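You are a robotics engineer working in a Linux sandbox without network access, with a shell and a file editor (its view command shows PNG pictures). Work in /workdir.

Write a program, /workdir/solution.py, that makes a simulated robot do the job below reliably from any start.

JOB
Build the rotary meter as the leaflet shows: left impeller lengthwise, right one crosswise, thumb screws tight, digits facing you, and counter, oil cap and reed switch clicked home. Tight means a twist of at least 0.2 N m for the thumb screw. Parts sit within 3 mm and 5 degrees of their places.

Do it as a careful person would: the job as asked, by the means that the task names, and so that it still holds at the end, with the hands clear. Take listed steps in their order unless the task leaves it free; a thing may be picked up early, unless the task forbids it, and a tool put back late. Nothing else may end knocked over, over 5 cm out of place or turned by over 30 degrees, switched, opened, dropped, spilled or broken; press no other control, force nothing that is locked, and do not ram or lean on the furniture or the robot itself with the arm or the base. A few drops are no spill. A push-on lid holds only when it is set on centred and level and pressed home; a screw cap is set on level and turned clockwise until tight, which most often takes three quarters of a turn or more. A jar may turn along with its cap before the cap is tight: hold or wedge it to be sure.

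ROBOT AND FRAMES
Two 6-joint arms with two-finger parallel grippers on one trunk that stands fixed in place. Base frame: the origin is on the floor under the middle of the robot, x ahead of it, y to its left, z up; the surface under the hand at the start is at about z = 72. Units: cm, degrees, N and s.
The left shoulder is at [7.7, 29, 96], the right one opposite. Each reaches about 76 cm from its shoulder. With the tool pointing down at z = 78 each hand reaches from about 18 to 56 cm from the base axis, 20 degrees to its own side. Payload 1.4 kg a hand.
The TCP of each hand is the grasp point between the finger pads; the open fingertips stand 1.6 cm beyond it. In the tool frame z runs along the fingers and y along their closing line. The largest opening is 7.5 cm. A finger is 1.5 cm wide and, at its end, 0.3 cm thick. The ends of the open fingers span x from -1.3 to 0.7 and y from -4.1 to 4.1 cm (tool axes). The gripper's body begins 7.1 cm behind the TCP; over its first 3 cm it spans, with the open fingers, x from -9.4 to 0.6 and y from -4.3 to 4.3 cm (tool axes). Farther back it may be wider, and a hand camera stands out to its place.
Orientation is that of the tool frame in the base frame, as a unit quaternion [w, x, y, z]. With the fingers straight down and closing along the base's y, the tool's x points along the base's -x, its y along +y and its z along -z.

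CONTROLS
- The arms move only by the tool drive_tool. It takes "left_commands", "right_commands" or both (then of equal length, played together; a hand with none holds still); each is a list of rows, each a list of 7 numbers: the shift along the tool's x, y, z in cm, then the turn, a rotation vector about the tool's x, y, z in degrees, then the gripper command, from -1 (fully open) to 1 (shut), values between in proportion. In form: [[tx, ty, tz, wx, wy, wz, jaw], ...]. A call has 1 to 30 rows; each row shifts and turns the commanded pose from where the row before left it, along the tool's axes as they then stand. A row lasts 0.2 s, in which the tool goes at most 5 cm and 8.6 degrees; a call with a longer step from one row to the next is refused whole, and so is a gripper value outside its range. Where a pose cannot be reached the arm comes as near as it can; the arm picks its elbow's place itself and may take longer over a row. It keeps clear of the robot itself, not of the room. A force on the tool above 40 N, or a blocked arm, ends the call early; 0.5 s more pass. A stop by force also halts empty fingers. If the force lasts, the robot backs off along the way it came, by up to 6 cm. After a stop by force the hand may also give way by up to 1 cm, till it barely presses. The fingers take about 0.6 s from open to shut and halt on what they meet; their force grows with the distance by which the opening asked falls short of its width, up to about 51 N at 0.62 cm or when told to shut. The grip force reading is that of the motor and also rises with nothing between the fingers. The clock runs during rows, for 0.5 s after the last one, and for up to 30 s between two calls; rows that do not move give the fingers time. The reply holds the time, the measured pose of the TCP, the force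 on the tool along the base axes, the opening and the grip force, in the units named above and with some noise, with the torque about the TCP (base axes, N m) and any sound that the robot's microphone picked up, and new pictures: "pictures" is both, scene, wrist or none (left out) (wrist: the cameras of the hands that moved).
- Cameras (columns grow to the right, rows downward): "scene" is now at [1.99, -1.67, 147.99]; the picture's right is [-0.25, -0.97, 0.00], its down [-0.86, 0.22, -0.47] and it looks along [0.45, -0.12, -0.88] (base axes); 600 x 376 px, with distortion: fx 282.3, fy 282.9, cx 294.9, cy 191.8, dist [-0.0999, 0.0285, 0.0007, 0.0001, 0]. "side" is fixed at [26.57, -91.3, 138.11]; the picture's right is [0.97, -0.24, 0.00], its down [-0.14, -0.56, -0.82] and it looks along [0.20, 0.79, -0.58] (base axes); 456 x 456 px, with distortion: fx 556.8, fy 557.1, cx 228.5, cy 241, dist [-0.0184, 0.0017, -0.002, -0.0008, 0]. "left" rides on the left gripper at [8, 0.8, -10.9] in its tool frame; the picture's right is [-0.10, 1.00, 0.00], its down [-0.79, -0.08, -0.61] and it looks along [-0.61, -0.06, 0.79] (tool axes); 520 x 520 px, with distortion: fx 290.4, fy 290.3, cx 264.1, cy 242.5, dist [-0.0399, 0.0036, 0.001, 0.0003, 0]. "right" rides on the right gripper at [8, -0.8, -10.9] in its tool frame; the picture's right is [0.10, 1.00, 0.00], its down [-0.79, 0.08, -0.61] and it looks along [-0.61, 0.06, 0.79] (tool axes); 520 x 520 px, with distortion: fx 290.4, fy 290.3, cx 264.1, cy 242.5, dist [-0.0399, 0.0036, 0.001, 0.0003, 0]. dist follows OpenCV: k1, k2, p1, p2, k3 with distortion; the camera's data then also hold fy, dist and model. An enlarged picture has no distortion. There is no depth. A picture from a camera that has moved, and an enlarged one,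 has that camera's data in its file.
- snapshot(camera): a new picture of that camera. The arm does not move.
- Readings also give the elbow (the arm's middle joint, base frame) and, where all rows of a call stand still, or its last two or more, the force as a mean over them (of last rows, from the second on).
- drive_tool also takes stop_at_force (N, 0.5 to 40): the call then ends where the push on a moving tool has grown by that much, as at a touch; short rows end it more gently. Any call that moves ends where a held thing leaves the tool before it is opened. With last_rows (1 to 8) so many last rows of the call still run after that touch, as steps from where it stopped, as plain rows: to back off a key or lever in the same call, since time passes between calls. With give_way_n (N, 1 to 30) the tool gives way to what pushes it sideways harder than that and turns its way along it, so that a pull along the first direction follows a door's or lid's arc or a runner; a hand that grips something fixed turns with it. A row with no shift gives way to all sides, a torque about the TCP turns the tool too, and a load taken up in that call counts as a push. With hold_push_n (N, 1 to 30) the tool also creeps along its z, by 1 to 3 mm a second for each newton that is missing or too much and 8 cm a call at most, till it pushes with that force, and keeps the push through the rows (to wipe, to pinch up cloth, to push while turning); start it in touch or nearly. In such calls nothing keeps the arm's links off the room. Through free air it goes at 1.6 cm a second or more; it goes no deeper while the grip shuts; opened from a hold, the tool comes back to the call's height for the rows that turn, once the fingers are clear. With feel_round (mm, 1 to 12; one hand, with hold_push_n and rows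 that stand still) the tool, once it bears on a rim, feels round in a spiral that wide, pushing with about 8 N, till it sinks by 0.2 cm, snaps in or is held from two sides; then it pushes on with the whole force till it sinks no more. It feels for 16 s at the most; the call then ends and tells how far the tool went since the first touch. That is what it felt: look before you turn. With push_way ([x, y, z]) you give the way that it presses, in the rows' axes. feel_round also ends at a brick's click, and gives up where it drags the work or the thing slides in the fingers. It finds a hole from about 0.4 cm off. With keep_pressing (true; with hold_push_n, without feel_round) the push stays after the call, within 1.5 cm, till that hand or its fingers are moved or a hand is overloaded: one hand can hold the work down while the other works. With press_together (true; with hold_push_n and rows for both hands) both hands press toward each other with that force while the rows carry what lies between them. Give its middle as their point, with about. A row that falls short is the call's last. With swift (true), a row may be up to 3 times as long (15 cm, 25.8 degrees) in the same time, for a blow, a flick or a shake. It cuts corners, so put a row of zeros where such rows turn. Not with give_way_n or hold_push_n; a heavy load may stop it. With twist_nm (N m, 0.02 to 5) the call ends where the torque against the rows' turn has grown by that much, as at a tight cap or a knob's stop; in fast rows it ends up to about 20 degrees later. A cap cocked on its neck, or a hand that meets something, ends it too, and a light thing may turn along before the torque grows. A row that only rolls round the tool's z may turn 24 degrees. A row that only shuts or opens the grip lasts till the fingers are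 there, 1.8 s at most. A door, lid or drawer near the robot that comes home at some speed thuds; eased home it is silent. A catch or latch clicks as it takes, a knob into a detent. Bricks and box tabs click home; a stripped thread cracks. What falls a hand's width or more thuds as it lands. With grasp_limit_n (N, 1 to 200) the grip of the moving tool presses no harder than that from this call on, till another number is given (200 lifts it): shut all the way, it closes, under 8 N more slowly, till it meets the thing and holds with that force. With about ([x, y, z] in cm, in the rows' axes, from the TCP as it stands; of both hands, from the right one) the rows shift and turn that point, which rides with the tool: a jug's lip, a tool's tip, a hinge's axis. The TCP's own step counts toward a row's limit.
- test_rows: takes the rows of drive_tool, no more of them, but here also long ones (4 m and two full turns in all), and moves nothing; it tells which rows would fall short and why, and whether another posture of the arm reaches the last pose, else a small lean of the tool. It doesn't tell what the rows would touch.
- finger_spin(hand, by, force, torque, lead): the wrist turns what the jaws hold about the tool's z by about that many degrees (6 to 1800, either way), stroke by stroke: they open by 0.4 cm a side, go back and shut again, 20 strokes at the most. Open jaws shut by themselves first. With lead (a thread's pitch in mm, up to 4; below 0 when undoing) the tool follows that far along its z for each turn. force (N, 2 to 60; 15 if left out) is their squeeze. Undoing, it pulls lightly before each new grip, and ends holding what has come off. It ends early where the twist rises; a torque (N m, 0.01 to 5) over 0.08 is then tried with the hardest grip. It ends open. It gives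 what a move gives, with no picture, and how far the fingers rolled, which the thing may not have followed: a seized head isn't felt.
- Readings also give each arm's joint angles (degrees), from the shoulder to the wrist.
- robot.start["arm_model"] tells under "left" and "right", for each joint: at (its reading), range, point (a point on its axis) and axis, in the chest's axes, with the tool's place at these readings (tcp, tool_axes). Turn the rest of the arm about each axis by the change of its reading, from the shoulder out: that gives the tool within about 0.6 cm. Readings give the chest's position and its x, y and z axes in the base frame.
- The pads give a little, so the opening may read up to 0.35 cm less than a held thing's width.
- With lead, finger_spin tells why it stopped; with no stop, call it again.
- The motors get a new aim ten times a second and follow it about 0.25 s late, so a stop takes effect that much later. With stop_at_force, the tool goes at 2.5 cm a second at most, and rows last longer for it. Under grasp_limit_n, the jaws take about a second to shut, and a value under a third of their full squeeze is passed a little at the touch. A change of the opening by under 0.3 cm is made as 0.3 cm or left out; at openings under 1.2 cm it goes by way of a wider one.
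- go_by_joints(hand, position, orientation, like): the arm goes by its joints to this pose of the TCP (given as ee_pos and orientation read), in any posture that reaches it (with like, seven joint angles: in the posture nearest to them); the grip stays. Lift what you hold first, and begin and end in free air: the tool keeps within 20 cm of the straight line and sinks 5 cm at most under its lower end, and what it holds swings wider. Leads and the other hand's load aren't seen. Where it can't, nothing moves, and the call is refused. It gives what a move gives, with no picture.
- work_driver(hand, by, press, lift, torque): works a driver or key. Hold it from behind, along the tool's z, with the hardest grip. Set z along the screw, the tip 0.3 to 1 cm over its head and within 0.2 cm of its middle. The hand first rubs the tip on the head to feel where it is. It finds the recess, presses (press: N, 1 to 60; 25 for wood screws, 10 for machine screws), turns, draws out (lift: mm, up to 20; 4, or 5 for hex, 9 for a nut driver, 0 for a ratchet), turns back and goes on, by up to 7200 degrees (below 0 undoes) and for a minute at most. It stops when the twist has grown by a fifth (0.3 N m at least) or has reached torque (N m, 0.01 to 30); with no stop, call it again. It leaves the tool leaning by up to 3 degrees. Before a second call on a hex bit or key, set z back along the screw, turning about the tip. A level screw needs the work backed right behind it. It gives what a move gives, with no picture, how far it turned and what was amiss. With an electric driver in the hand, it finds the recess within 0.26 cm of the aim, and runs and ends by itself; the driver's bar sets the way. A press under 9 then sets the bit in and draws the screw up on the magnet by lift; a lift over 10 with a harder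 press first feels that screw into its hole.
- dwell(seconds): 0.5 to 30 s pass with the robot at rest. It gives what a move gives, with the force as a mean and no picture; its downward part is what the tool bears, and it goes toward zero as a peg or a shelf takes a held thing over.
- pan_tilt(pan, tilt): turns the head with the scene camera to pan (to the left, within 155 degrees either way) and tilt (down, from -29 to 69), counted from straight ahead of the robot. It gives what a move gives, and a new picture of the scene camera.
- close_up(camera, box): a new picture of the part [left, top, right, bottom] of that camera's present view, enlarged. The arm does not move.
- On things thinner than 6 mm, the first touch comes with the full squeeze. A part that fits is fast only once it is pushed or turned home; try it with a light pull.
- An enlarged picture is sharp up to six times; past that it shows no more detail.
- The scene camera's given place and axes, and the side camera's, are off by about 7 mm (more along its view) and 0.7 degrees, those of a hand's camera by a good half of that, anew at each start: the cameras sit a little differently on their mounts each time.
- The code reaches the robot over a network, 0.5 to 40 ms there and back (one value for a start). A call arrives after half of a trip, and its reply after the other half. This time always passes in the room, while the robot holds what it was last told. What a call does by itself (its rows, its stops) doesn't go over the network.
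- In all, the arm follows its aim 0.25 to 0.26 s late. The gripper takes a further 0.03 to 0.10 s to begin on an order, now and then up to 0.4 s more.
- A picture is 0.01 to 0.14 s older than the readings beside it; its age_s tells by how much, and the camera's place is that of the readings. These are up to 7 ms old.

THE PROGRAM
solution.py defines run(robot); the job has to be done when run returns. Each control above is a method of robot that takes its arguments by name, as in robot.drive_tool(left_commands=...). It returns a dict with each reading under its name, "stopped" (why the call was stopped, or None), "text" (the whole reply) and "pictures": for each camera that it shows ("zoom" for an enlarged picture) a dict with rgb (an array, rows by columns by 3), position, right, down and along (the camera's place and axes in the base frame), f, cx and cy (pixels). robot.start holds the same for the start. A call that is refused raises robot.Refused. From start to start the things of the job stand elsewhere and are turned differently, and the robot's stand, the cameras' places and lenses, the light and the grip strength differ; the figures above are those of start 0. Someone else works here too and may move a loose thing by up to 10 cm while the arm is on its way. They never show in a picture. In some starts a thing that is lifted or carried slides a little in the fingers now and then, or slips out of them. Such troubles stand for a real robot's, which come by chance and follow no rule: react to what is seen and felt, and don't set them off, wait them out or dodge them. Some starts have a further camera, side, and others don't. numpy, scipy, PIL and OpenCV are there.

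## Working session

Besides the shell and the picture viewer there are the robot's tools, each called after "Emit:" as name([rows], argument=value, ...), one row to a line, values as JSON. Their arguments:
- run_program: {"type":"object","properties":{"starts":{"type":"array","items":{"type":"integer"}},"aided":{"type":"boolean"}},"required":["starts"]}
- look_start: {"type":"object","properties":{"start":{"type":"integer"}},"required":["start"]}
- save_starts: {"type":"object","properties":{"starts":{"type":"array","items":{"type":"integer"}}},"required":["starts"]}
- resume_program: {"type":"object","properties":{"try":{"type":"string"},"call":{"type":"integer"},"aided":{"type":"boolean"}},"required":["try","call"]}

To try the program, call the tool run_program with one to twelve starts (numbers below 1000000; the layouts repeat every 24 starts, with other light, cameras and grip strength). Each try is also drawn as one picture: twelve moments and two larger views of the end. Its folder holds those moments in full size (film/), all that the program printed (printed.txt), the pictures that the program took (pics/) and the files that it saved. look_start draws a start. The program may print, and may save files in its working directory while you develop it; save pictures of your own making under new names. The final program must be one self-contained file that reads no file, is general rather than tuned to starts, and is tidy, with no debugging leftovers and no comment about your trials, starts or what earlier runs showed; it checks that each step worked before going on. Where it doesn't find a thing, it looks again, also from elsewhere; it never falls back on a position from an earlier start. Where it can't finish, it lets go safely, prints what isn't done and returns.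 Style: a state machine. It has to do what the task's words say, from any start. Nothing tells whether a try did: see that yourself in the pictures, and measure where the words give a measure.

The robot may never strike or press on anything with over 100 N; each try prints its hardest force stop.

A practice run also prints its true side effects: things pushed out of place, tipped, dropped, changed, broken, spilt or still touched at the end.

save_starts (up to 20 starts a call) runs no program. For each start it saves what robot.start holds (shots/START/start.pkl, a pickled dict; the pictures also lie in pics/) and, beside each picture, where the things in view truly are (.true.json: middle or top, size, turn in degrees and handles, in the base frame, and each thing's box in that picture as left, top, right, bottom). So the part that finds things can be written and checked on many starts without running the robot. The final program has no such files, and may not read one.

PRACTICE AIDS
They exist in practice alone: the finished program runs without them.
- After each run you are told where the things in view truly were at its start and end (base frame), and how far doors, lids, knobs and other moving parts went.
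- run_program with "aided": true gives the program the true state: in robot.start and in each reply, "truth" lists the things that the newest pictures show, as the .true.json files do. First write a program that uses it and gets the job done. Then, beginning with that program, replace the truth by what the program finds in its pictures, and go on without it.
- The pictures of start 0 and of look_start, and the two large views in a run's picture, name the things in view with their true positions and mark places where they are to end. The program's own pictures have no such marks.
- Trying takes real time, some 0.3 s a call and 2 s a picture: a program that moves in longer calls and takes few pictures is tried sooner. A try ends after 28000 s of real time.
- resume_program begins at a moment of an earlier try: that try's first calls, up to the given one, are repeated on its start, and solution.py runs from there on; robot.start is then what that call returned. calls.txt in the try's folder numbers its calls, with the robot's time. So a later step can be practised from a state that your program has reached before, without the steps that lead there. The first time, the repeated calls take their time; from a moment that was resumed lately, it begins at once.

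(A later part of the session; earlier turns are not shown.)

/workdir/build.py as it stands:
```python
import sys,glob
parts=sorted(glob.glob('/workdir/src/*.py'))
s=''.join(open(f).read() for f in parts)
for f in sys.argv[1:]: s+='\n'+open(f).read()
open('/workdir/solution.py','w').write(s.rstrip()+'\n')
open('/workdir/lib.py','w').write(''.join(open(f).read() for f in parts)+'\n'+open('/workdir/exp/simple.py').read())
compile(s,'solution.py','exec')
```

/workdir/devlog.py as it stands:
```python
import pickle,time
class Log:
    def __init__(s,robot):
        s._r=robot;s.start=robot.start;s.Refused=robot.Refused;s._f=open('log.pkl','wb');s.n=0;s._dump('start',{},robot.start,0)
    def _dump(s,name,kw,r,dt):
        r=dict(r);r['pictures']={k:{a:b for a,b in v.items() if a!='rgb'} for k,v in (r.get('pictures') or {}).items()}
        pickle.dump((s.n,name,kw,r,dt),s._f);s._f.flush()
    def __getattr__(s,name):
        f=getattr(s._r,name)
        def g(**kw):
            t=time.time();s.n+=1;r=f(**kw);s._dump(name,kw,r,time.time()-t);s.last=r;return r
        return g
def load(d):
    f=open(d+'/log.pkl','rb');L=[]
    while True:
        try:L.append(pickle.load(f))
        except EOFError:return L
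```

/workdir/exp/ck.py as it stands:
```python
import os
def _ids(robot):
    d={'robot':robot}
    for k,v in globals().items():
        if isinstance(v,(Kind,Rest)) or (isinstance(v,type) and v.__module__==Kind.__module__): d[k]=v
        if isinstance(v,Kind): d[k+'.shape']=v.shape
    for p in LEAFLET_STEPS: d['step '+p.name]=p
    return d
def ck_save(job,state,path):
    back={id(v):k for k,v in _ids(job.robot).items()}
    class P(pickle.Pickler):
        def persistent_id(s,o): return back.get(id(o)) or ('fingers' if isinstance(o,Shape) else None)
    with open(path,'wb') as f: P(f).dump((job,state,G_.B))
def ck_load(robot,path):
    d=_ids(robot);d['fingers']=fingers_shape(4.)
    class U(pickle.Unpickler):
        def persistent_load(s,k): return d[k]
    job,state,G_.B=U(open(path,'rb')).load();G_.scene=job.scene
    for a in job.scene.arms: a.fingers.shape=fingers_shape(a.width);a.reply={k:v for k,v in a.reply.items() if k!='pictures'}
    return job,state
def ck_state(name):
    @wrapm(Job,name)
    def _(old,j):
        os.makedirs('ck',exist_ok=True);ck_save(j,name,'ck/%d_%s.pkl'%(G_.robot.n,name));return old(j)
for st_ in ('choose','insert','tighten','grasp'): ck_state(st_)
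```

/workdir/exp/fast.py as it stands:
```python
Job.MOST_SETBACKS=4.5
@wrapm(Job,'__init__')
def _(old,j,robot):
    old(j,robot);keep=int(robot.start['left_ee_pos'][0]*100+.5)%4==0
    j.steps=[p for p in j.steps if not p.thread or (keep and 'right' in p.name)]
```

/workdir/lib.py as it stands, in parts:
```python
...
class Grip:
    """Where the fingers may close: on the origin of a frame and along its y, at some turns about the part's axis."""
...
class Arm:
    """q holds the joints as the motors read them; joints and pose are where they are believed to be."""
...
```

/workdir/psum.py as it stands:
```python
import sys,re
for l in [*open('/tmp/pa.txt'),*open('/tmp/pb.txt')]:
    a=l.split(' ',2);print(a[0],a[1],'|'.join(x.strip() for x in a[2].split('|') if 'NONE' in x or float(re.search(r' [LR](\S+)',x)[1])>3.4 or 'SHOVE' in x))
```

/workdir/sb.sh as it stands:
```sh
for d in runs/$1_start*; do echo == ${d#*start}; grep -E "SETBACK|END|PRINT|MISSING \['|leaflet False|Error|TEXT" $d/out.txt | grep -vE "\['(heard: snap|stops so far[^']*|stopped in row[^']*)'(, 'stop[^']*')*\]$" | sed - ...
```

```bash
cd /workdir && sed -n 205,372p src/e_picture.py
```

```text
        picture = self.picture
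        points, directions = self._edges(frame)
        if len(points) < self.FEWEST_POINTS:
            return []
        self.count = max(self.count, len(points))
        pixels, normals = picture.outline(frame, points, directions)
        slide = np.array([picture.sensitivity(frame, points, np.tile(axis, (len(points), 1))).mean(0)
                          for axis in np.eye(2)])
        root = np.linalg.cholesky(covariance + 1e-9 * np.eye(6))
        _, slides, axes = np.linalg.svd(slide @ root)
        sliding, others = np.split(axes @ root.T, [2])
        rows = picture.sensitivity(frame, points, normals) / np.sqrt(len(points))
        _, bends, axes = np.linalg.svd(rows @ others.T, full_matrices=False)
        ways = np.vstack([sliding, axes[:2] @ others])
        strides = np.maximum(np.r_[80 / slides, 4.5 / bends[:2]], (1.7, 1.7, 1, 1))
        reach = min(3.5, 0.6 * strides[0]) * slides[0] + 3
        bending = min(length(bends), 0.8 * strides[2] * bends[0])
        grain = int(np.clip(min(0.7 * bending, np.ptp(pixels, axis=0).max() / 30), 1 + (reach > 80), 8))
        grid = [mix for mix in np.array(list(itertools.product(range(-3, 4), repeat=4))) * strides
                if mix @ mix < 3.8 ** 2]
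        every = 1 + 2 * (len(grid) * len(points) > 20000)
        guesses = []
        for mix in grid:
            trial = frame @ nudge(mix @ ways)
            outline = picture.outline(trial, points[::every], directions[::every])
            guesses += [(score, trial, move) for move, score in zip(*picture.best_shifts(*outline, reach, grain, 4))]
        gain = sliding.T @ np.linalg.inv(slide @ sliding.T)
        return [(trial @ nudge(gain @ move), np.clip(bending, 1.5 * grain, 3 * grain))
                for _, trial, move in sorted(guesses, key=lambda guess: -guess[0])[:4 + 2 * (len(grid) > 1)]]

    def _refine(self, frame, spread):
        picture = self.picture
        finest = max(0.8, 0.012 * self.scale)
        for k, blur in enumerate(np.r_[np.geomspace(max(spread, finest), finest, 8), finest, finest]):
            if k % 3 == 0:
                points, directions = self._edges(frame)
                if len(points) < self.FEWEST_POINTS:
                    return
            pixels, normals = picture.outline(frame, points, directions)
            misses, clear = picture.nearest_edges(pixels, normals, 1.3 * blur)
            rows = picture.sensitivity(frame, points, normals)
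            strayed = step_of(inverse(self.expected) @ frame)
            step = np.zeros(6)
            for _ in range(3):
                weights = clear / (1 + ((misses - rows @ step) / blur) ** 2) ** 2 / blur ** 2
                information = rows.T @ (weights[:, None] * rows)
                step = np.linalg.solve(information + self.stiffness,
                                       rows.T @ (weights * misses) - self.stiffness @ strayed)
            frame = frame @ nudge(step)
        support = clear * np.exp(-0.5 * ((misses - rows @ step) / finest) ** 2)
        match = support @ picture.shares(normals) * min(1, len(points) / (0.7 * self.count))
        merit = match - 0.004 * self._surprise(frame) ** 2
        if merit > self.merit:
            self.frame, self.match, self.merit = frame, match, merit
            self.information = information * min(1, 100 / len(points))


Find = collections.namedtuple("Find", "score frame rest")


def best_first(finds):
    return sorted(finds, key=lambda find: -find.score)


@dataclass
class Patch:
    """A level patch on which a part may rest in some ways, turned by some degrees or else by any."""

    middle: tuple
    reach: tuple
    rests: tuple = (STANDING,)
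    yaws: range = None

    @property
    def corners(self):
        return self.middle + np.array(list(itertools.product((-1, 0, 1), (-1, 0, 1), (0, 1)))) * (*self.reach, 5)

    def holds(self, point, border=0.0):
        return (abs(np.subtract(point, self.middle)[:2]) <= np.add(self.reach, border)).all()

    def cells(self, size):
        counts = np.ceil(2 * np.array(self.reach) / size)
        xs, ys = ((np.arange(count) + 0.5 - count / 2) * size for count in counts)
        return [np.add(self.middle, (x, y, 0)) for x in xs for y in ys]


class Search:
    """Looks for a kind of part all over a patch. view is the patch's frame in that of the camera."""

    CELL_ANGLE, ROUGH_GUESSES, FINE_GUESSES, FITS, LEAST_MATCH = 0.13, 2000, 150, 14, 0.42

    def __init__(self, picture, view, kind, screens=()):
        self.picture, self.view, self.kind, self.shape, self.screens = picture, view, kind, kind.shape, screens
        self.eye = inverse(view)[:3, 3]

    def finds(self, patch, allowed=bool):
        """All that looks like the part and is allowed, the best first."""
        rough = filter(allowed, best_first(self._guesses(patch))[:self.ROUGH_GUESSES])
        rough = (guess for rank, guess in enumerate(rough) if rank < 25 or self._tinted(self.view @ guess.frame) > 0.45)
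        tried, found = [], []
        for _, frame, rest in best_first(map(self._sharpened, itertools.islice(rough, self.FINE_GUESSES))):
            if len(tried) < self.FITS and not any(self._alike(frame, other) for other in tried):
                tried.append(frame)
                fit = Fit(self.picture, self.shape, self.view @ frame, rest.covariance(0.3, 4),
                          self._screens_of(self.view @ frame), self.kind.spins)
                if fit.match > self.LEAST_MATCH and self._shows_enough(fit) and self._tinted(fit.frame) > 0.6:
                    found.append(Find((fit.merit - 0.3) * np.sqrt(fit.count), inverse(self.view) @ fit.frame, rest))
        return best_first(found)

    def _alike(self, frame, other):
        gap = gap_between(frame @ pose(self.shape.middle), other @ pose(self.shape.middle))
        return length(gap[:3]) < 0.3 and length(gap[3:]) < 5 * DEG

    def _shows_enough(self, fit):
        return fit.count > 0.35 * len(self.shape.visible_edges(inverse(fit.frame)[:3, 3])[0])

    def _tinted(self, frame):
        return self.picture.tinted_share(self.kind, frame, self._screens_of(frame))

    def _screens_of(self, frame):
        return screens_before(self.shape, frame, self.screens)

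    def _scale(self, point):
        """Pixels per cm at a point."""
        return self.picture.f / max(apply(self.view, point)[2], 1)

    def _grain(self, point, fineness):
        return int(np.clip(self._scale(point) * self.shape.radius / fineness, 1, 12))

    def _guesses(self, patch):
        kind = self.kind
        size = self.CELL_ANGLE * length(self.eye - patch.middle)
        reach = min(0.65 * size, 1.3 * max(patch.reach))
        for cell, rest in itertools.product(patch.cells(size), patch.rests):
            if self._worth_a_look(cell + kind.shape.middle, reach + kind.shape.radius):
                folds = 1 if rest.lying else kind.folds
                yaws = np.array(patch.yaws or range(0, 360 // folds, 10)) * DEG if folds else kind.spins
                for frame in turn("z", yaws) @ rest.frame:
                    frame[:3, 3] += cell - apply(frame, kind.shape.middle) * [1, 1, 0]
                    yield from (guess for guess in self._slid(frame, rest, reach, self._grain(cell, 16))
                                if patch.holds(apply(guess.frame, kind.shape.middle)))

    def _sharpened(self, guess):
        middle = apply(guess.frame, self.shape.middle)
        yaws = np.array((-3.3, 0, 3.3)) * DEG if guess.rest.lying or self.kind.folds else self.kind.spins
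        finer = [found for frame in pose(middle) @ turn("z", yaws) @ pose(-middle) @ guess.frame
                 for found in self._slid(frame, guess.rest, 0.12 * self.shape.radius, self._grain(middle, 34))]
        score, frame, rest = best_first(finer)[0]
        return Find(score * min(self._tinted(self.view @ frame), 0.9), frame, rest)

    def _worth_a_look(self, point, reach):
        pixel, reach = self.picture.project(apply(self.view, point)), reach * self._scale(point)
        (left, top), (right, bottom) = np.clip([pixel - reach, pixel + reach], 0, self.picture.size).astype(int)
        tones = self.picture.smooth(2)[top:bottom:2, left:right:2]
        return tones.size and all(self.picture.has_colour(colour, tones).any() for colour, _ in self.kind.tints)

    def _slid(self, frame, rest, reach, grain):
        """The best places, within reach, to which a frame slides on its level."""
        points, directions = self.shape.visible_edges(apply(inverse(frame), self.eye))
        every = 1 + 2 * (len(points) // 160)
        pixels, normals = self.picture.outline(self.view @ frame, points[::every], directions[::every])
        middle = apply(frame, points.mean(0))
        shifts, scores = self.picture.best_shifts(pixels, normals, reach * self._scale(middle), grain, 3)
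        rays = self.picture.rays(self.picture.project(apply(self.view, middle)) + shifts) @ self.view[:3, :3]
        places = self.eye + rays * (middle[2] - self.eye[2]) / np.minimum(rays[:, 2:], -1e-3)
        return [Find(score, pose(place - middle) @ frame, rest) for score, place in zip(scores, places)]
```

```bash
cd /workdir && grep -A14 "SETBACK #165" runs/023_start32/out.txt | cut -c1-170; grep -B8 "TEXT #165" runs/023_start32/out.txt | cut -c1-170;  sleep 200; python3 psum.py
```

```text
SETBACK #165 t251 the right arm was stopped: stopped in row 5 (right hand): the held thing left the tool; the commanded pose is now the measured one
RECOVER #165 t251
SURVEY #165 t251
	#179 s body m0.84 n722 s0.6 [-0. 0. -0. -0.01 -0.1 -0.04] 
FOUND gear cover 11.5 TRUE [23.8 -6.2 2.4] foot 0.0 yaw 156 tilt 0 belief [23.81 -6.14 2.4 ] yaw 156 tilt 1
FOUND head plate 9.5 TRUE [24.9 9.2 0.7] foot 0.0 yaw -34 tilt 0 belief [24.85 9.12 0.76] yaw -33 tilt 1
FOUND counter 9.9 TRUE [16.7 -16.8 1.8] foot 0.0 yaw -108 tilt 0 belief [16.69 -16.79 1.83] yaw -108 tilt 1
FOUND timing gear 7.7 TRUE [12.8 6.9 0.7] foot 0.0 yaw -128 tilt 0 belief [12.83 6.88 0.7 ] yaw 8 tilt 1
FOUND timing gear 7.7 TRUE [-4.6 -10.8 0.7] foot 0.0 yaw -71 tilt 0 belief [-4.62 -10.77 0.71] yaw -2 tilt 1
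FOUND ball bearing 6.3 TRUE [-20.5 -17.8 0.6] foot 0.0 yaw -154 tilt 0 belief [-20.52 -17.79 0.56] yaw -0 tilt 1
FOUND ball bearing 6.2 TRUE [-9.5 -10.4 0.6] foot 0.0 yaw -3 tilt 0 belief [-9.55 -10.41 0.56] yaw 0 tilt 1
FOUND magnet coupling 8.8 TRUE [1.8 -15.4 0.6] foot 0.0 yaw 148 tilt 0 belief [1.77 -15.35 0.6 ] yaw -0 tilt 1
FOUND oil cap 6.6 TRUE [11.9 -7. 0.9] foot 0.0 yaw -96 tilt 0 belief [11.92 -6.93 0.82] yaw 2 tilt 1
FOUND reed switch 4.4 TRUE [-9. -2.3 0.8] foot -0.3 yaw 101 tilt 93 belief [-8.99 -2.24 0.75] yaw -74 tilt 93
FOUND thumb screw 6.8 TRUE [-25.3 1.6 4.6] foot 0.3 yaw 0 tilt 3 belief [-25.36 1.78 4.53] yaw 1 tilt 4
CHOOSE #155 t233
PLAN head plate -> mat right c11.2 w1.10 pinch [0. 0. 1.6] rel25 [-9. 68. 54. 35. -10. 23.] [38. 41. 106. 29. 25. -81.]
APPROACH #155 t233
	#158 r plate m0.84 n397 s1.5 [0.17 -0.13 0.12 -0.66 0.05 0.15] 
GRASP #158 t239
	#160 r plate m0.83 n371 s0.5 [-0.01 0. 0.02 -0.03 0.06 -0.13] 
	trim 0.0 x0 [-0.07 0.03] [-0.07 0.03 0.03 -0.1 0.46 -0.03] h0.45
LIFT #164 t249
	TEXT #165 t251 ['stopped in row 5 (right hand): the held thing left the tool; the commanded pose is now the measured one']
0 40s bea L4.4 p35/35|scr L13.2 p14/28 ->mat
1 43s imp R8.3 p20/19 ->mat|imp L20.7 p41/41 ->mat|scr R11.0 p27/18 ->mat
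2 46s imp R8.5 p23/22 ->mat|cov R5.3 p19/19 ->mat|scr L3.5 p35/59
3 24s imp R14.1 p39/38 ->mat|pla R7.7 p40/40 ->mat|cov R5.4 p10/10 ->mat|cou R6.0 p35/35|cap R3.5 p35/35
12 73s pla R6.4 p4/4 ->mat|scr L5.3 p10/27 ->mat|scr L9.0 p19/18 ->mat
13 23s scr L5.5 p19/2 ->mat
14 42s imp L10.3 p34/34 ->mat|scr L9.2 p19/17 ->mat
```

```bash
cd /workdir && grep -h "^END" runs/025*/out.txt; for d in runs/025_start*; do stat -c '%n %y' $d/out.txt; done; sleep 330; python3 psum.py
```

```text
END #224 t419 cpu 150
END #641 t1198 cpu 224
END #173 t339 cpu 156
END #745 t1168 cpu 202
END #592 t965 cpu 302
END #725 t1184 cpu 284
END #628 t1073 cpu 244
END #696 t1354 cpu 265
runs/025_start42/out.txt 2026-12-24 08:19:37.531686098 +0000
runs/025_start43/out.txt 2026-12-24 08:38:19.207733408 +0000
runs/025_start49/out.txt 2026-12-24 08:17:38.830100939 +0000
runs/025_start51/out.txt 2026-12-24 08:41:04.422218946 +0000
runs/025_start52/out.txt 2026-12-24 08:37:14.753922085 +0000
runs/025_start56/out.txt 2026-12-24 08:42:53.223409767 +0000
runs/025_start58/out.txt 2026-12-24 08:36:05.852935353 +0000
runs/025_start60/out.txt 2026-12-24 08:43:06.445121674 +0000
0 40s bea L4.4 p35/35|scr L13.2 p14/28 ->mat
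1 43s imp R8.3 p20/19 ->mat|imp L20.7 p41/41 ->mat|scr R11.0 p27/18 ->mat
2 46s imp R8.5 p23/22 ->mat|cov R5.3 p19/19 ->mat|scr L3.5 p35/59
3 24s imp R14.1 p39/38 ->mat|pla R7.7 p40/40 ->mat|cov R5.4 p10/10 ->mat|cou R6.0 p35/35|cap R3.5 p35/35
4 106s pla R3.5 p30/30 SHOVE -29|scr R10.6 p21/18 ->mat
5 25s 
6 34s bea R3.6 p19/19|scr L9.8 p33/12 ->mat
7 19s 
8 72s pla R3.0 p26/26 SHOVE -59|scr R9.3 p14/23 ->mat|swi R8.5 p23/70
9 25s imp L7.3 p22/65 ->rack|pla L4.1 p40/40|swi L3.6 p50/50
12 73s pla R6.4 p4/4 ->mat|scr L5.3 p10/27 ->mat|scr L9.0 p19/18 ->mat
13 23s scr L5.5 p19/2 ->mat
14 42s imp L10.3 p34/34 ->mat|scr L9.2 p19/17 ->mat
15 91s pla R6.1 p4/4 ->mat|cov R4.2 p0/0 ->mat|scr L4.5 p26/74|scr L10.7 p24/33 ->mat|swi L7.3 p40/49
16 30s scr R7.6 p11/12 ->mat
17 40s imp L7.6 p24/25 ->mat
18 40s pla R3.1 p30/29 SHOVE 59|pla R4.0 p14/14|bea R5.0 p45/45
19 19s NONE magnet coupling
20 21s scr L10.6 p30/74
21 19s 
22 21s pla R6.1 p24/25 ->mat
23 52s imp L10.6 p13/15 ->mat|imp L5.8 p19/70|pla R5.6 p4/5 ->mat|bea L3.6 p14/14|cap R7.1 p29/29 ->mat
```

```bash
cd /workdir
python3 build.py devlog.py exp/simple.py exp/hooks.py exp/ck.py exp/fast.py
```

```text
(no output)
```

Emit:
run_program(starts=[78,83,85,86,87,88,89,90,92,93,94,95], aided=true)

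```text
start 78: the program ran to its end; ended at 1093 s after 638 calls; force stops 0; side effects: none; picture: runs/028_start78/film.png
truly, at the start (base frame, cm): impeller middle [50.5, 15.0, 77.6], turned -65.0 degrees; dowel pin middle [36.5, 16.0, 74.2], turned -90.0 degrees; ball bearing middle [29.3, -9.1, 72.6], turned 19.0 degrees; timing gear middle [53.5, -17.3, 72.7], turned -22.0 degrees; impeller middle [50.5, 6.0, 77.6], turned -125.0 degrees; dowel pin middle [36.5, 10.5, 74.2], turned -90.0 degrees; ball bearing middle [23.0, -11.6, 72.6], turned -69.0 degrees; timing gear middle [30.7, 4.0, 72.7], turned 96.0 degrees; head plate middle [48.5, -32.6, 72.7], turned 95.0 degrees; magnet coupling middle [22.6, 1.4, 72.6], turned -122.0 degrees; gear cover middle [39.3, -30.9, 74.4], turned -90.0 degrees; thumb screw middle [43.1, 14.8, 76.6], turned -90.0 degrees; thumb screw middle [54.8, -3.1, 72.8], turned -54.0 degrees; oil cap middle [24.1, -18.9, 72.9], turned 56.0 degrees; counter middle [24.7, -37.3, 73.8], turned -13.0 degrees; reed switch middle [36.3, -4.9, 74.1], turned -148.0 degrees
truly, at the end (base frame, cm): impeller middle [41.5, -8.9, 77.7], turned -90.0 degrees; dowel pin middle [43.3, -15.1, 78.5], turned -62.0 degrees; ball bearing middle [41.4, -8.9, 79.2], turned -32.0 degrees; timing gear middle [41.4, -8.9, 80.4], turned 176.0 degrees; impeller middle [41.5, -12.1, 77.7], turned -179.0 degrees; dowel pin middle [43.3, -5.9, 78.5], turned -141.0 degrees; ball bearing middle [41.4, -12.1, 79.2], turned 180.0 degrees; timing gear middle [41.5, -12.1, 80.4], turned 90.0 degrees; head plate middle [41.5, -10.5, 78.6], turned -90.0 degrees; magnet coupling middle [41.4, -8.9, 81.7], turned 133.0 degrees; gear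 cover middle [41.5, -10.4, 81.7], turned -90.0 degrees; thumb screw middle [41.1, -5.2, 81.7], turned -66.0 degrees; thumb screw middle [41.1, -15.8, 81.7], turned 123.0 degrees; oil cap middle [42.8, -12.9, 84.2], turned 57.0 degrees; counter middle [41.5, -8.8, 85.1], turned -90.0 degrees; reed switch middle [42.1, -8.8, 87.7], turned 150.0 degrees

start 83: the program ran to its end; ended at 947 s after 614 calls; force stops 0; side effects: none; picture: runs/028_start83/film.png
truly, at the start (base frame, cm): impeller middle [55.5, 5.0, 77.6], turned -65.0 degrees; dowel pin middle [41.5, 6.0, 74.2], turned -90.0 degrees; ball bearing middle [33.0, -5.0, 72.6], turned 155.0 degrees; timing gear middle [54.6, -21.9, 72.7], turned 55.0 degrees; impeller middle [55.3, -8.9, 76.7], turned 10.0 degrees; dowel pin middle [41.5, 0.5, 74.2], turned -90.0 degrees; ball bearing middle [33.4, -13.9, 72.6], turned 55.0 degrees; timing gear middle [31.8, -21.6, 72.7], turned 98.0 degrees; head plate middle [48.1, -47.7, 72.7], turned -52.0 degrees; magnet coupling middle [59.8, -14.0, 72.6], turned -119.0 degrees; gear cover middle [42.1, -34.7, 74.4], turned -10.0 degrees; thumb screw middle [48.1, 4.8, 76.6], turned -90.0 degrees; thumb screw middle [34.7, -15.4, 72.8], turned 69.0 degrees; oil cap middle [29.1, -33.9, 72.9], turned 149.0 degrees; counter middle [32.2, -49.4, 73.8], turned -112.0 degrees; reed switch middle [40.5, -19.5, 74.0], turned -118.0 degrees
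truly, at the end (base frame, cm): impeller middle [46.5, -22.1, 77.7], turned 0.0 degrees; dowel pin middle [48.3, -25.1, 78.5], turned -80.0 degrees; ball bearing middle [46.5, -18.9, 79.2], turned 177.0 degrees; timing gear middle [46.5, -22.1, 80.4], turned 115.0 degrees; impeller middle [46.5, -18.9, 77.7], turned 88.0 degrees; dowel pin middle [48.3, -15.9, 78.5], turned -110.0 degrees; ball bearing middle [46.5, -22.1, 79.2], turned 87.0 degrees; timing gear middle [46.5, -18.9, 80.4], turned 130.0 degrees; head plate middle [46.6, -20.5, 78.6], turned -90.0 degrees; magnet coupling middle [46.5, -18.9, 81.7], turned -92.0 degrees; gear cover middle [46.4, -20.6, 81.7], turned -90.0 degrees; thumb screw middle [46.1, -15.2, 81.7], turned -109.0 degrees; thumb screw middle [46.1, -25.8, 81.7], turned 41.0 degrees; oil cap middle [47.7, -23.1, 84.2], turned 167.0 degrees; counter middle [46.4, -19.0, 85.1], turned -90.0 degrees; reed switch middle [47.0, -19.0, 87.7], turned -47.0 degrees

start 85: the program ran to its end; ended at 1064 s after 649 calls; force stops 0; side effects: none; picture: runs/028_start85/film.png
truly, at the start (base frame, cm): impeller middle [60.4, 8.9, 76.7], turned -132.0 degrees; dowel pin middle [41.5, 11.0, 74.2], turned -90.0 degrees; ball bearing middle [29.5, 1.9, 72.6], turned -79.0 degrees; timing gear middle [55.9, -9.5, 72.7], turned -50.0 degrees; impeller middle [55.5, 1.0, 77.6], turned -125.0 degrees; dowel pin middle [41.5, 5.5, 74.2], turned -90.0 degrees; ball bearing middle [33.7, -22.7, 72.6], turned 160.0 degrees; timing gear middle [32.3, -41.4, 72.7], turned 100.0 degrees; head plate middle [45.1, -29.9, 72.7], turned -18.0 degrees; magnet coupling middle [36.0, 7.5, 72.6], turned -180.0 degrees; gear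 cover middle [36.4, -9.0, 74.5], turned -42.0 degrees; thumb screw middle [50.1, 15.2, 72.8], turned 108.0 degrees; thumb screw middle [48.1, 0.8, 76.6], turned -90.0 degrees; oil cap middle [31.2, -31.7, 72.9], turned -13.0 degrees; counter middle [42.7, -40.8, 73.8], turned -74.0 degrees; reed switch middle [41.5, 0.0, 74.4], turned -90.0 degrees
truly, at the end (base frame, cm): impeller middle [46.5, -17.1, 77.7], turned 180.0 degrees; dowel pin middle [48.2, -20.1, 78.5], turned -79.0 degrees; ball bearing middle [46.5, -17.1, 79.2], turned 140.0 degrees; timing gear middle [46.5, -17.1, 80.4], turned 44.0 degrees; impeller middle [46.5, -13.9, 77.7], turned -90.0 degrees; dowel pin middle [48.3, -10.9, 78.5], turned 146.0 degrees; ball bearing middle [46.5, -13.9, 79.2], turned -110.0 degrees; timing gear middle [46.5, -13.9, 80.4], turned -80.0 degrees; head plate middle [46.4, -15.5, 78.6], turned -91.0 degrees; magnet coupling middle [46.5, -13.9, 81.7], turned 77.0 degrees; gear cover middle [46.4, -15.5, 81.7], turned -91.0 degrees; thumb screw middle [45.9, -20.8, 81.9], turned 94.0 degrees; thumb screw middle [46.1, -10.2, 81.7], turned -39.0 degrees; oil cap middle [47.6, -18.0, 84.2], turned -114.0 degrees; counter middle [46.4, -13.9, 85.1], turned -91.0 degrees; reed switch middle [47.0, -13.9, 87.7], turned -94.0 degrees

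start 86: the program did not end by itself; ended at 16 s after 19 calls; force stops 0; side effects: none; picture: runs/028_start86/film.png
truly, at the start (base frame, cm): impeller middle [52.2, 16.0, 76.7], turned 99.0 degrees; dowel pin middle [41.5, 11.0, 74.2], turned -90.0 degrees; ball bearing middle [59.8, -10.8, 72.6], turned -177.0 degrees; timing gear middle [59.4, -23.5, 72.7], turned 167.0 degrees; impeller middle [63.1, 4.2, 73.1], turned -36.0 degrees; dowel pin middle [41.5, 5.5, 74.2], turned -90.0 degrees; ball bearing middle [31.9, 2.7, 72.6], turned 78.0 degrees; timing gear middle [28.2, -13.7, 72.7], turned -91.0 degrees; head plate middle [56.5, -38.0, 72.7], turned -86.0 degrees; magnet coupling middle [32.6, -2.5, 72.6], turned 35.0 degrees; gear cover middle [44.5, -32.1, 74.4], turned -65.0 degrees; thumb screw middle [48.1, 9.8, 76.6], turned -90.0 degrees; thumb screw middle [50.9, -4.1, 72.8], turned 83.0 degrees; oil cap middle [34.0, -8.7, 72.9], turned -3.0 degrees; counter middle [30.7, -30.2, 73.8], turned 59.0 degrees; reed switch middle [34.4, -22.0, 74.0], turned -8.0 degrees
truly, at the end (base frame, cm): impeller middle [52.2, 16.0, 76.7], turned 99.0 degrees; dowel pin middle [41.5, 11.0, 74.2], turned -90.0 degrees; ball bearing middle [59.8, -10.8, 72.6], turned -177.0 degrees; timing gear middle [59.4, -23.5, 72.7], turned 167.0 degrees; impeller middle [63.1, 4.2, 73.1], turned -36.0 degrees; dowel pin middle [41.5, 5.5, 74.2], turned -90.0 degrees; ball bearing middle [31.9, 2.7, 72.6], turned 78.0 degrees; timing gear middle [28.2, -13.7, 72.7], turned -91.0 degrees; head plate middle [56.5, -38.0, 72.7], turned -86.0 degrees; magnet coupling middle [32.6, -2.5, 72.6], turned 35.0 degrees; gear cover middle [44.5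, -32.1, 74.4], turned -65.0 degrees; thumb screw middle [48.1, 9.8, 76.6], turned -90.0 degrees; thumb screw middle [50.9, -4.1, 72.8], turned 83.0 degrees; oil cap middle [34.0, -8.7, 72.9], turned -3.0 degrees; counter middle [30.7, -30.2, 73.8], turned 59.0 degrees; reed switch middle [34.4, -22.0, 74.0], turned -8.0 degrees

start 87: the program ran to its end; ended at 1193 s after 661 calls; force stops 0; side effects: none; picture: runs/028_start87/film.png
truly, at the start (base frame, cm): impeller middle [50.5, 20.0, 77.6], turned -65.0 degrees; dowel pin middle [36.5, 21.0, 74.2], turned -90.0 degrees; ball bearing middle [23.8, -0.4, 72.6], turned -72.0 degrees; timing gear middle [38.5, -16.5, 72.7], turned -142.0 degrees; impeller middle [50.5, 11.0, 77.6], turned -125.0 degrees; dowel pin middle [36.5, 15.5, 74.2], turned -90.0 degrees; ball bearing middle [54.3, -15.2, 72.6], turned 41.0 degrees; timing gear middle [57.5, -3.2, 72.7], turned 75.0 degrees; head plate middle [51.5, -21.7, 72.7], turned 4.0 degrees; magnet coupling middle [22.5, -20.3, 72.6], turned -30.0 degrees; gear cover middle [49.6, -33.4, 74.4], turned -21.0 degrees; thumb screw middle [44.5, 25.0, 73.7], turned -162.0 degrees; thumb screw middle [44.6, 6.5, 73.8], turned -16.0 degrees; oil cap middle [28.2, -1.4, 72.9], turned 83.0 degrees; counter middle [36.5, -23.5, 73.8], turned -37.0 degrees; reed switch middle [40.3, 3.9, 72.7], turned 4.0 degrees
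truly, at the end (base frame, cm): impeller middle [41.5, -3.9, 77.7], turned -90.0 degrees; dowel pin middle [43.3, -10.1, 78.5], turned -79.0 degrees; ball bearing middle [41.4, -7.1, 79.2], turned 175.0 degrees; timing gear middle [41.5, -3.9, 80.4], turned 43.0 degrees; impeller middle [41.5, -7.1, 77.7], turned -179.0 degrees; dowel pin middle [43.3, -0.9, 78.5], turned -56.0 degrees; ball bearing middle [41.5, -3.9, 79.2], turned 18.0 degrees; timing gear middle [41.4, -7.1, 80.4], turned 107.0 degrees; head plate middle [41.5, -5.5, 78.6], turned -90.0 degrees; magnet coupling middle [41.5, -3.9, 81.7], turned 60.0 degrees; gear cover middle [41.5, -5.5, 81.7], turned -90.0 degrees; thumb screw middle [41.1, -0.2, 81.7], turned -20.0 degrees; thumb screw middle [41.1, -10.8, 81.7], turned 79.0 degrees; oil cap middle [42.8, -8.0, 84.2], turned 81.0 degrees; counter middle [41.5, -3.9, 85.1], turned -90.0 degrees; reed switch middle [40.3, 3.9, 72.7], turned 4.0 degrees

start 88: the program ran to its end; ended at 1041 s after 625 calls; force stops 0; side effects: none; picture: runs/028_start88/film.png
truly, at the start (base frame, cm): impeller middle [50.5, 15.0, 77.6], turned -65.0 degrees; dowel pin middle [36.5, 16.0, 74.2], turned -90.0 degrees; ball bearing middle [30.0, 6.2, 72.6], turned -90.0 degrees; timing gear middle [30.8, -16.8, 72.7], turned 48.0 degrees; impeller middle [50.6, -2.3, 76.7], turned -74.0 degrees; dowel pin middle [36.5, 10.5, 74.2], turned -90.0 degrees; ball bearing middle [27.6, -10.9, 72.6], turned -118.0 degrees; timing gear middle [56.3, -10.4, 72.7], turned 121.0 degrees; head plate middle [55.3, -32.9, 72.7], turned -82.0 degrees; magnet coupling middle [23.5, 15.5, 72.6], turned 149.0 degrees; gear cover middle [40.5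, -23.9, 74.5], turned 102.0 degrees; thumb screw middle [43.1, 14.8, 76.6], turned -90.0 degrees; thumb screw middle [44.7, 0.2, 72.8], turned 98.0 degrees; oil cap middle [30.7, -34.6, 72.9], turned 156.0 degrees; counter middle [39.4, -38.8, 73.8], turned 81.0 degrees; reed switch middle [33.1, -0.1, 74.0], turned -38.0 degrees
truly, at the end (base frame, cm): impeller middle [41.5, -12.1, 77.7], turned 0.0 degrees; dowel pin middle [43.3, -15.1, 78.5], turned -82.0 degrees; ball bearing middle [41.5, -12.1, 79.2], turned 122.0 degrees; timing gear middle [41.5, -8.9, 80.4], turned 74.0 degrees; impeller middle [41.5, -8.9, 77.7], turned -90.0 degrees; dowel pin middle [43.3, -5.9, 78.5], turned -132.0 degrees; ball bearing middle [41.5, -8.9, 79.2], turned 176.0 degrees; timing gear middle [41.5, -12.1, 80.4], turned 142.0 degrees; head plate middle [41.5, -10.5, 78.6], turned -90.0 degrees; magnet coupling middle [41.5, -8.9, 81.7], turned 36.0 degrees; gear cover middle [41.5, -10.5, 81.7], turned -90.0 degrees; thumb screw middle [41.1, -5.2, 81.7], turned -68.0 degrees; thumb screw middle [41.1, -15.8, 81.7], turned -101.0 degrees; oil cap middle [42.8, -13.0, 84.2], turned -26.0 degrees; counter middle [41.5, -8.9, 85.1], turned -90.0 degrees; reed switch middle [42.1, -8.9, 87.7], turned -53.0 degrees

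start 89: the program ran to its end; ended at 875 s after 533 calls; force stops 0; side effects: none; picture: runs/028_start89/film.png
truly, at the start (base frame, cm): impeller middle [51.9, 12.1, 73.1], turned 78.0 degrees; dowel pin middle [41.5, 6.0, 74.2], turned -90.0 degrees; ball bearing middle [37.6, -18.4, 72.6], turned 76.0 degrees; timing gear middle [28.5, -16.3, 72.7], turned 48.0 degrees; impeller middle [51.8, -9.8, 76.7], turned -45.0 degrees; dowel pin middle [41.5, 0.5, 74.2], turned -90.0 degrees; ball bearing middle [53.7, -16.8, 72.6], turned -70.0 degrees; timing gear middle [59.3, -16.2, 72.7], turned -79.0 degrees; head plate middle [56.6, -29.7, 72.7], turned -116.0 degrees; magnet coupling middle [33.0, -26.5, 72.6], turned 2.0 degrees; gear cover middle [39.3, -44.3, 74.4], turned 98.0 degrees; thumb screw middle [48.1, 4.8, 76.6], turned -90.0 degrees; thumb screw middle [48.1, -4.2, 76.6], turned -90.0 degrees; oil cap middle [38.4, -33.5, 72.9], turned -15.0 degrees; counter middle [30.0, -41.6, 73.8], turned 172.0 degrees; reed switch middle [41.6, -14.3, 74.1], turned -1.0 degrees
truly, at the end (base frame, cm): impeller middle [46.5, -22.1, 77.7], turned 1.0 degrees; dowel pin middle [48.3, -25.1, 78.5], turned -101.0 degrees; ball bearing middle [46.5, -18.9, 79.2], turned 28.0 degrees; timing gear middle [46.5, -18.9, 80.4], turned 95.0 degrees; impeller middle [46.5, -18.9, 77.7], turned -92.0 degrees; dowel pin middle [48.3, -15.9, 78.5], turned -101.0 degrees; ball bearing middle [46.5, -22.1, 79.2], turned -89.0 degrees; timing gear middle [46.5, -22.1, 80.4], turned -70.0 degrees; head plate middle [46.5, -20.4, 78.6], turned -90.0 degrees; magnet coupling middle [46.5, -18.9, 81.7], turned -49.0 degrees; gear cover middle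 [46.4, -20.4, 81.7], turned -90.0 degrees; thumb screw middle [46.1, -25.8, 81.7], turned -125.0 degrees; thumb screw middle [46.1, -15.2, 81.7], turned -80.0 degrees; oil cap middle [47.7, -22.9, 84.2], turned 146.0 degrees; counter middle [46.4, -18.8, 85.1], turned -90.0 degrees; reed switch middle [47.0, -18.8, 87.7], turned -5.0 degrees

start 90: the program ran to its end; ended at 883 s after 563 calls; force stops 0; side effects: none; picture: runs/028_start90/film.png
truly, at the start (base frame, cm): impeller middle [55.0, 15.9, 76.7], turned -96.0 degrees; dowel pin middle [41.5, 11.0, 74.2], turned -90.0 degrees; ball bearing middle [58.3, -8.5, 72.6], turned -80.0 degrees; timing gear middle [34.3, -1.6, 72.7], turned 150.0 degrees; impeller middle [55.5, 1.0, 77.6], turned -125.0 degrees; dowel pin middle [41.5, 5.5, 74.2], turned -90.0 degrees; ball bearing middle [40.1, -16.6, 72.6], turned 155.0 degrees; timing gear middle [50.2, -26.3, 72.7], turned -138.0 degrees; head plate middle [60.3, -43.1, 72.7], turned -83.0 degrees; magnet coupling middle [30.6, 8.7, 72.6], turned 120.0 degrees; gear cover middle [34.4, -23.4, 74.5], turned -7.0 degrees; thumb screw middle [48.1, 9.8, 76.6], turned -90.0 degrees; thumb screw middle [48.1, 0.8, 76.6], turned -90.0 degrees; oil cap middle [36.8, -36.5, 72.9], turned -92.0 degrees; counter middle [31.5, -45.0, 73.8], turned -16.0 degrees; reed switch middle [45.2, -5.8, 74.0], turned 7.0 degrees
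truly, at the end (base frame, cm): impeller middle [46.5, -17.1, 77.7], turned 180.0 degrees; dowel pin middle [48.3, -20.1, 78.5], turned -142.0 degrees; ball bearing middle [46.4, -13.9, 79.2], turned -129.0 degrees; timing gear middle [46.4, -13.9, 80.4], turned 167.0 degrees; impeller middle [46.5, -13.9, 77.7], turned -89.0 degrees; dowel pin middle [48.3, -10.9, 78.5], turned -92.0 degrees; ball bearing middle [46.4, -17.1, 79.2], turned -170.0 degrees; head plate middle [46.4, -15.5, 78.6], turned -90.0 degrees; magnet coupling middle [46.5, -13.9, 81.7], turned 58.0 degrees; gear cover middle [46.4, -15.4, 81.7], turned -90.0 degrees; thumb screw middle [46.1, -20.8, 81.7], turned -111.0 degrees; thumb screw middle [46.1, -10.2, 81.7], turned -79.0 degrees; oil cap middle [47.7, -17.9, 84.2], turned -73.0 degrees; counter middle [46.4, -13.8, 85.1], turned -90.0 degrees; reed switch middle [47.0, -13.8, 87.7], turned -6.0 degrees; sinter filter middle [34.5, -53.5, 73.5], turned -90.0 degrees

start 92: the program ran to its end; ended at 912 s after 506 calls; force stops 0; side effects: none; picture: runs/028_start92/film.png
truly, at the start (base frame, cm): impeller middle [62.3, 10.1, 76.7], turned -156.0 degrees; dowel pin middle [41.5, 11.0, 74.2], turned -90.0 degrees; ball bearing middle [33.0, -5.4, 72.6], turned 149.0 degrees; timing gear middle [35.3, 4.4, 72.7], turned 6.0 degrees; impeller middle [51.7, -5.6, 76.7], turned 55.0 degrees; dowel pin middle [41.5, 5.5, 74.2], turned -90.0 degrees; ball bearing middle [29.4, -17.3, 72.6], turned -65.0 degrees; timing gear middle [35.7, -14.9, 72.7], turned 72.0 degrees; head plate middle [48.6, -39.8, 72.7], turned -66.0 degrees; magnet coupling middle [58.6, -20.8, 72.6], turned -69.0 degrees; gear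 cover middle [34.3, -40.8, 74.4], turned 133.0 degrees; thumb screw middle [48.6, 14.3, 72.8], turned 98.0 degrees; thumb screw middle [48.1, 0.8, 76.6], turned -90.0 degrees; oil cap middle [34.4, -21.8, 72.9], turned 36.0 degrees; counter middle [39.1, -29.9, 73.8], turned -80.0 degrees; reed switch middle [32.3, -10.0, 74.0], turned 123.0 degrees
truly, at the end (base frame, cm): impeller middle [46.5, -17.1, 77.7], turned 178.0 degrees; dowel pin middle [48.3, -20.1, 78.5], turned -146.0 degrees; ball bearing middle [46.5, -13.9, 79.2], turned 89.0 degrees; timing gear middle [46.5, -13.9, 80.4], turned 0.0 degrees; impeller middle [46.5, -13.9, 77.7], turned 89.0 degrees; dowel pin middle [48.3, -10.9, 78.5], turned -101.0 degrees; ball bearing middle [29.4, -17.3, 72.6], turned -65.0 degrees; timing gear middle [46.5, -17.1, 80.5], turned -102.0 degrees; head plate middle [46.5, -15.4, 78.6], turned -90.0 degrees; magnet coupling middle [46.5, -17.1, 79.2], turned -64.0 degrees; gear cover middle [34.3, -40.8, 74.4], turned 133.0 degrees; thumb screw middle [48.6, 14.3, 72.8], turned 98.0 degrees; thumb screw middle [48.1, 0.8, 76.6], turned -90.0 degrees; oil cap middle [34.4, -21.8, 72.9], turned 36.0 degrees; counter middle [39.1, -29.9, 73.8], turned -80.0 degrees; reed switch middle [32.3, -10.0, 74.0], turned 123.0 degrees

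start 93: the program did not end by itself; ended at 15 s after 19 calls; force stops 0; side effects: none; picture: runs/028_start93/film.png
truly, at the start (base frame, cm): impeller middle [55.5, 15.0, 77.6], turned -65.0 degrees; dowel pin middle [41.5, 16.0, 74.2], turned -90.0 degrees; ball bearing middle [34.8, 17.7, 72.6], turned 132.0 degrees; timing gear middle [37.1, -9.9, 72.7], turned -95.0 degrees; impeller middle [57.7, -9.8, 76.7], turned -169.0 degrees; dowel pin middle [41.5, 10.5, 74.2], turned -90.0 degrees; ball bearing middle [32.2, -20.5, 72.6], turned 175.0 degrees; timing gear middle [57.6, -3.8, 72.7], turned 45.0 degrees; head plate middle [56.6, -30.5, 72.7], turned -106.0 degrees; magnet coupling middle [28.3, -0.4, 72.6], turned 96.0 degrees; gear cover middle [35.6, -39.1, 74.4], turned -105.0 degrees; thumb screw middle [48.1, 14.8, 76.6], turned -90.0 degrees; thumb screw middle [48.1, 5.8, 76.6], turned -90.0 degrees; oil cap middle [36.2, -18.3, 72.9], turned -31.0 degrees; counter middle [38.5, -26.4, 73.8], turned 162.0 degrees; reed switch middle [47.1, 0.9, 74.0], turned -164.0 degrees
truly, at the end (base frame, cm): impeller middle [55.5, 15.0, 77.6], turned -65.0 degrees; dowel pin middle [41.5, 16.0, 74.2], turned -90.0 degrees; ball bearing middle [34.8, 17.7, 72.6], turned 132.0 degrees; timing gear middle [37.1, -9.9, 72.7], turned -95.0 degrees; impeller middle [57.7, -9.8, 76.7], turned -169.0 degrees; dowel pin middle [41.5, 10.5, 74.2], turned -90.0 degrees; ball bearing middle [32.2, -20.5, 72.6], turned 175.0 degrees; timing gear middle [57.6, -3.8, 72.7], turned 45.0 degrees; head plate middle [56.6, -30.5, 72.7], turned -106.0 degrees; magnet coupling middle [28.3, -0.4, 72.6], turned 96.0 degrees; gear cover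 middle [35.6, -39.1, 74.4], turned -105.0 degrees; thumb screw middle [48.1, 14.8, 76.6], turned -90.0 degrees; thumb screw middle [48.1, 5.8, 76.6], turned -90.0 degrees; oil cap middle [36.2, -18.3, 72.9], turned -31.0 degrees; counter middle [38.5, -26.4, 73.8], turned 162.0 degrees; reed switch middle [47.1, 0.9, 74.0], turned -164.0 degrees

start 94: the program ran to its end; ended at 889 s after 580 calls; force stops 0; side effects: none; picture: runs/028_start94/film.png
truly, at the start (base frame, cm): impeller middle [55.5, 15.0, 77.6], turned -65.0 degrees; dowel pin middle [41.5, 16.0, 74.2], turned -90.0 degrees; ball bearing middle [34.4, 14.5, 72.6], turned 26.0 degrees; timing gear middle [36.8, -20.0, 72.7], turned 65.0 degrees; impeller middle [49.9, -0.5, 76.7], turned -174.0 degrees; dowel pin middle [41.5, 10.5, 74.2], turned -90.0 degrees; ball bearing middle [34.5, -7.9, 72.6], turned -102.0 degrees; timing gear middle [61.3, -25.8, 72.7], turned 151.0 degrees; head plate middle [58.1, -10.7, 72.8], turned 45.0 degrees; magnet coupling middle [34.6, 1.4, 72.6], turned 70.0 degrees; gear cover middle [40.8, -32.0, 74.4], turned 46.0 degrees; thumb screw middle [48.1, 14.8, 76.6], turned -90.0 degrees; thumb screw middle [48.1, 5.8, 76.6], turned -90.0 degrees; oil cap middle [29.1, -11.6, 72.9], turned -178.0 degrees; counter middle [29.8, -35.2, 73.8], turned -1.0 degrees; reed switch middle [42.6, -3.3, 74.1], turned 7.0 degrees
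truly, at the end (base frame, cm): impeller middle [46.5, -12.1, 77.7], turned -1.0 degrees; dowel pin middle [48.3, -15.1, 78.5], turned -100.0 degrees; ball bearing middle [46.5, -12.1, 79.2], turned -62.0 degrees; timing gear middle [46.5, -8.9, 80.4], turned -124.0 degrees; impeller middle [46.5, -8.9, 77.7], turned 88.0 degrees; dowel pin middle [48.3, -5.9, 78.5], turned -108.0 degrees; ball bearing middle [46.5, -8.9, 79.2], turned -144.0 degrees; timing gear middle [46.5, -12.1, 80.4], turned -115.0 degrees; head plate middle [46.5, -10.5, 78.6], turned -90.0 degrees; magnet coupling middle [46.4, -8.9, 81.7], turned 1.0 degrees; gear cover middle [46.5, -10.6, 81.7], turned -90.0 degrees; thumb screw middle [46.1, -15.8, 81.7], turned -97.0 degrees; thumb screw middle [46.1, -5.2, 81.7], turned -56.0 degrees; oil cap middle [47.8, -13.1, 84.2], turned 168.0 degrees; counter middle [46.5, -9.0, 85.1], turned -90.0 degrees; reed switch middle [47.1, -9.0, 87.7], turned 9.0 degrees

start 95: the program ran to its end; ended at 1269 s after 658 calls; force stops 0; side effects: none; picture: runs/028_start95/film.png
truly, at the start (base frame, cm): impeller middle [60.1, 23.5, 73.1], turned 44.0 degrees; dowel pin middle [36.5, 26.0, 74.2], turned -90.0 degrees; ball bearing middle [29.6, 1.8, 72.6], turned -77.0 degrees; timing gear middle [57.7, -0.1, 72.7], turned -69.0 degrees; impeller middle [56.2, 7.4, 76.7], turned -1.0 degrees; dowel pin middle [36.5, 20.5, 74.2], turned -90.0 degrees; ball bearing middle [23.4, -0.6, 72.6], turned 57.0 degrees; timing gear middle [39.9, -26.1, 72.7], turned 72.0 degrees; head plate middle [52.3, -15.0, 72.7], turned -2.0 degrees; magnet coupling middle [57.1, 18.2, 72.6], turned -125.0 degrees; gear cover middle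 [35.4, -12.5, 74.4], turned 176.0 degrees; thumb screw middle [43.1, 24.8, 76.6], turned -90.0 degrees; thumb screw middle [43.1, 15.8, 76.6], turned -90.0 degrees; oil cap middle [21.1, -17.5, 72.9], turned -112.0 degrees; counter middle [29.7, -24.2, 73.8], turned -106.0 degrees; reed switch middle [32.6, 16.5, 74.0], turned 43.0 degrees
truly, at the end (base frame, cm): impeller middle [41.5, -2.1, 77.7], turned 179.0 degrees; dowel pin middle [43.3, 4.1, 78.5], turned -130.0 degrees; ball bearing middle [41.5, 1.1, 79.1], turned 34.0 degrees; timing gear middle [41.5, -2.1, 80.4], turned -39.0 degrees; impeller middle [41.5, 1.1, 77.7], turned -90.0 degrees; dowel pin middle [43.3, -5.1, 78.5], turned -94.0 degrees; ball bearing middle [41.5, -2.1, 79.1], turned -64.0 degrees; timing gear middle [41.5, 1.1, 80.4], turned 106.0 degrees; head plate middle [41.5, -0.5, 78.6], turned -90.0 degrees; magnet coupling middle [41.5, 1.1, 81.7], turned -142.0 degrees; gear cover middle [41.5, -0.5, 81.7], turned -90.0 degrees; thumb screw middle [41.1, 4.8, 81.7], turned -59.0 degrees; thumb screw middle [41.1, -5.8, 81.1], turned -82.0 degrees; oil cap middle [42.8, -3.0, 84.2], turned 161.0 degrees; counter middle [41.5, 1.1, 85.1], turned -90.0 degrees; reed switch middle [42.1, 1.1, 87.7], turned 33.0 degrees
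```

```bash
cd /workdir; sh sb.sh 028; for s in 86 93; do tail -3 runs/028_start$s/out.txt; tail -5 runs/028_start$s/printed.txt; tail -2 runs/028_start$s/calls.txt | cut -c1-200; ls runs/028_start$s; done; free -m; cat /sys/fs/cgroup/memory.max /sys/fs/cgroup/memory.events 2>/dev/null
```

```text
== 78
#259 t428 the right ball bearing does not sit right
#440 t731 the fingers do not get down to the thumb screw
#470 t792 the thumb screw has to be taken anew
#499 t853 the counter is not where it was seen
	TEXT #517 t890 ['heard: thud', 'r26: the held thing left the tool']
#517 t890 the right arm was stopped: r26: the held thing left the tool
#521 t895 the counter is not where it was let go
END #638 t1093 cpu 241
== 83
#225 t346 the left ball bearing does not sit right
#372 t572 the right arm was stopped: r9: the held thing left the tool
#461 t717 the thumb screw lies a little differently
END #614 t947 cpu 263
== 85
#489 t788 the hand's camera does not see the meter
#494 t794 the hand's camera does not see the meter
#502 t819 the thumb screw is not where it was seen
#510 t855 the thumb screw lies a little differently
END #649 t1064 cpu 244
== 86
== 87
#168 t277 the head plate lies a little differently
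#186 t306 the head plate has to be taken anew
#217 t367 the head plate sticks 0.3 cm above its place
#242 t409 the head plate sticks 0.3 cm above its place
#447 t760 the gear cover has to be taken anew
#553 t982 the thumb screw has to be taken anew
#648 t1138 no hand gets at the reed switch
#660 t1174 no hand gets at the reed switch
PRINT Not done: reed switch
END #661 t1193 cpu 306
== 88
#191 t303 the head plate lies a little differently
#362 t563 the magnet coupling lies a little differently
#501 t828 the thumb screw has to be taken anew
#506 t845 the thumb screw lies a little differently
END #625 t1041 cpu 254
== 89
END #533 t875 cpu 206
== 90
#182 t304 the head plate lies a little differently
#271 t440 the right ball bearing does not sit right
END #563 t883 cpu 180
== 92
MISSING ['magnet coupling'] leaflet True
#101 t193 the impeller sticks 0.4 cm above its place
#126 t239 the impeller sticks 0.4 cm above its place
#234 t439 the head plate had to be turned round first
MISSING ['magnet coupling'] leaflet True
#453 t802 a magnet coupling is not to be seen
MISSING ['magnet coupling'] leaflet True
#504 t903 a magnet coupling is not to be seen
PRINT Not done: magnet coupling, gear cover, left thumb screw, right thumb screw, counter, oil cap, reed switch
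END #506 t912 cpu 349
== 93
== 94
#189 t305 the head plate has to be taken anew
#249 t402 the left ball bearing does not sit right
END #580 t889 cpu 193
== 95
#91 t190 the impeller has to be taken anew
#214 t399 the head plate has to be taken anew
END #658 t1269 cpu 226
	#19 s body m0.90 n766 s1.6 [0.14 -0.01 -0.2 -0.18 -0.08 -0.05] 
FOUND gear cover 12.6 TRUE [16.6 -2. 2.4] foot 0.0 yaw 25 tilt 0 belief [16.6 -1.95 2.38] yaw 25 tilt 1
FOUND head plate 9.7 TRUE [22.5 10. 0.7] foot 0.0 yaw 4 tilt 0 belief [22.42 9.94 0.7 ] yaw 4 tilt 1
18 16.3 s close_up
19 16.3 s close_up
calls.txt
film
film.png
fits.pkl
log.pkl
out.txt
pics
printed.txt
solution.py
	#7 s body m0.89 n772 s2.1 [0.54 -0.18 -0.92 0.63 0.57 0.29] 
SURVEY #7 t9
	#19 s body m0.89 n771 s1.0 [0.1 -0.02 -0.13 0.08 -0.13 0.01] 
18 15.4 s close_up
19 15.4 s close_up
calls.txt
film
film.png
fits.pkl
log.pkl
out.txt
pics
printed.txt
solution.py
               total        used        free      shared  buff/cache   available
Mem:            3984         387        3327          13         507        3596
Swap:              0           0           0
```

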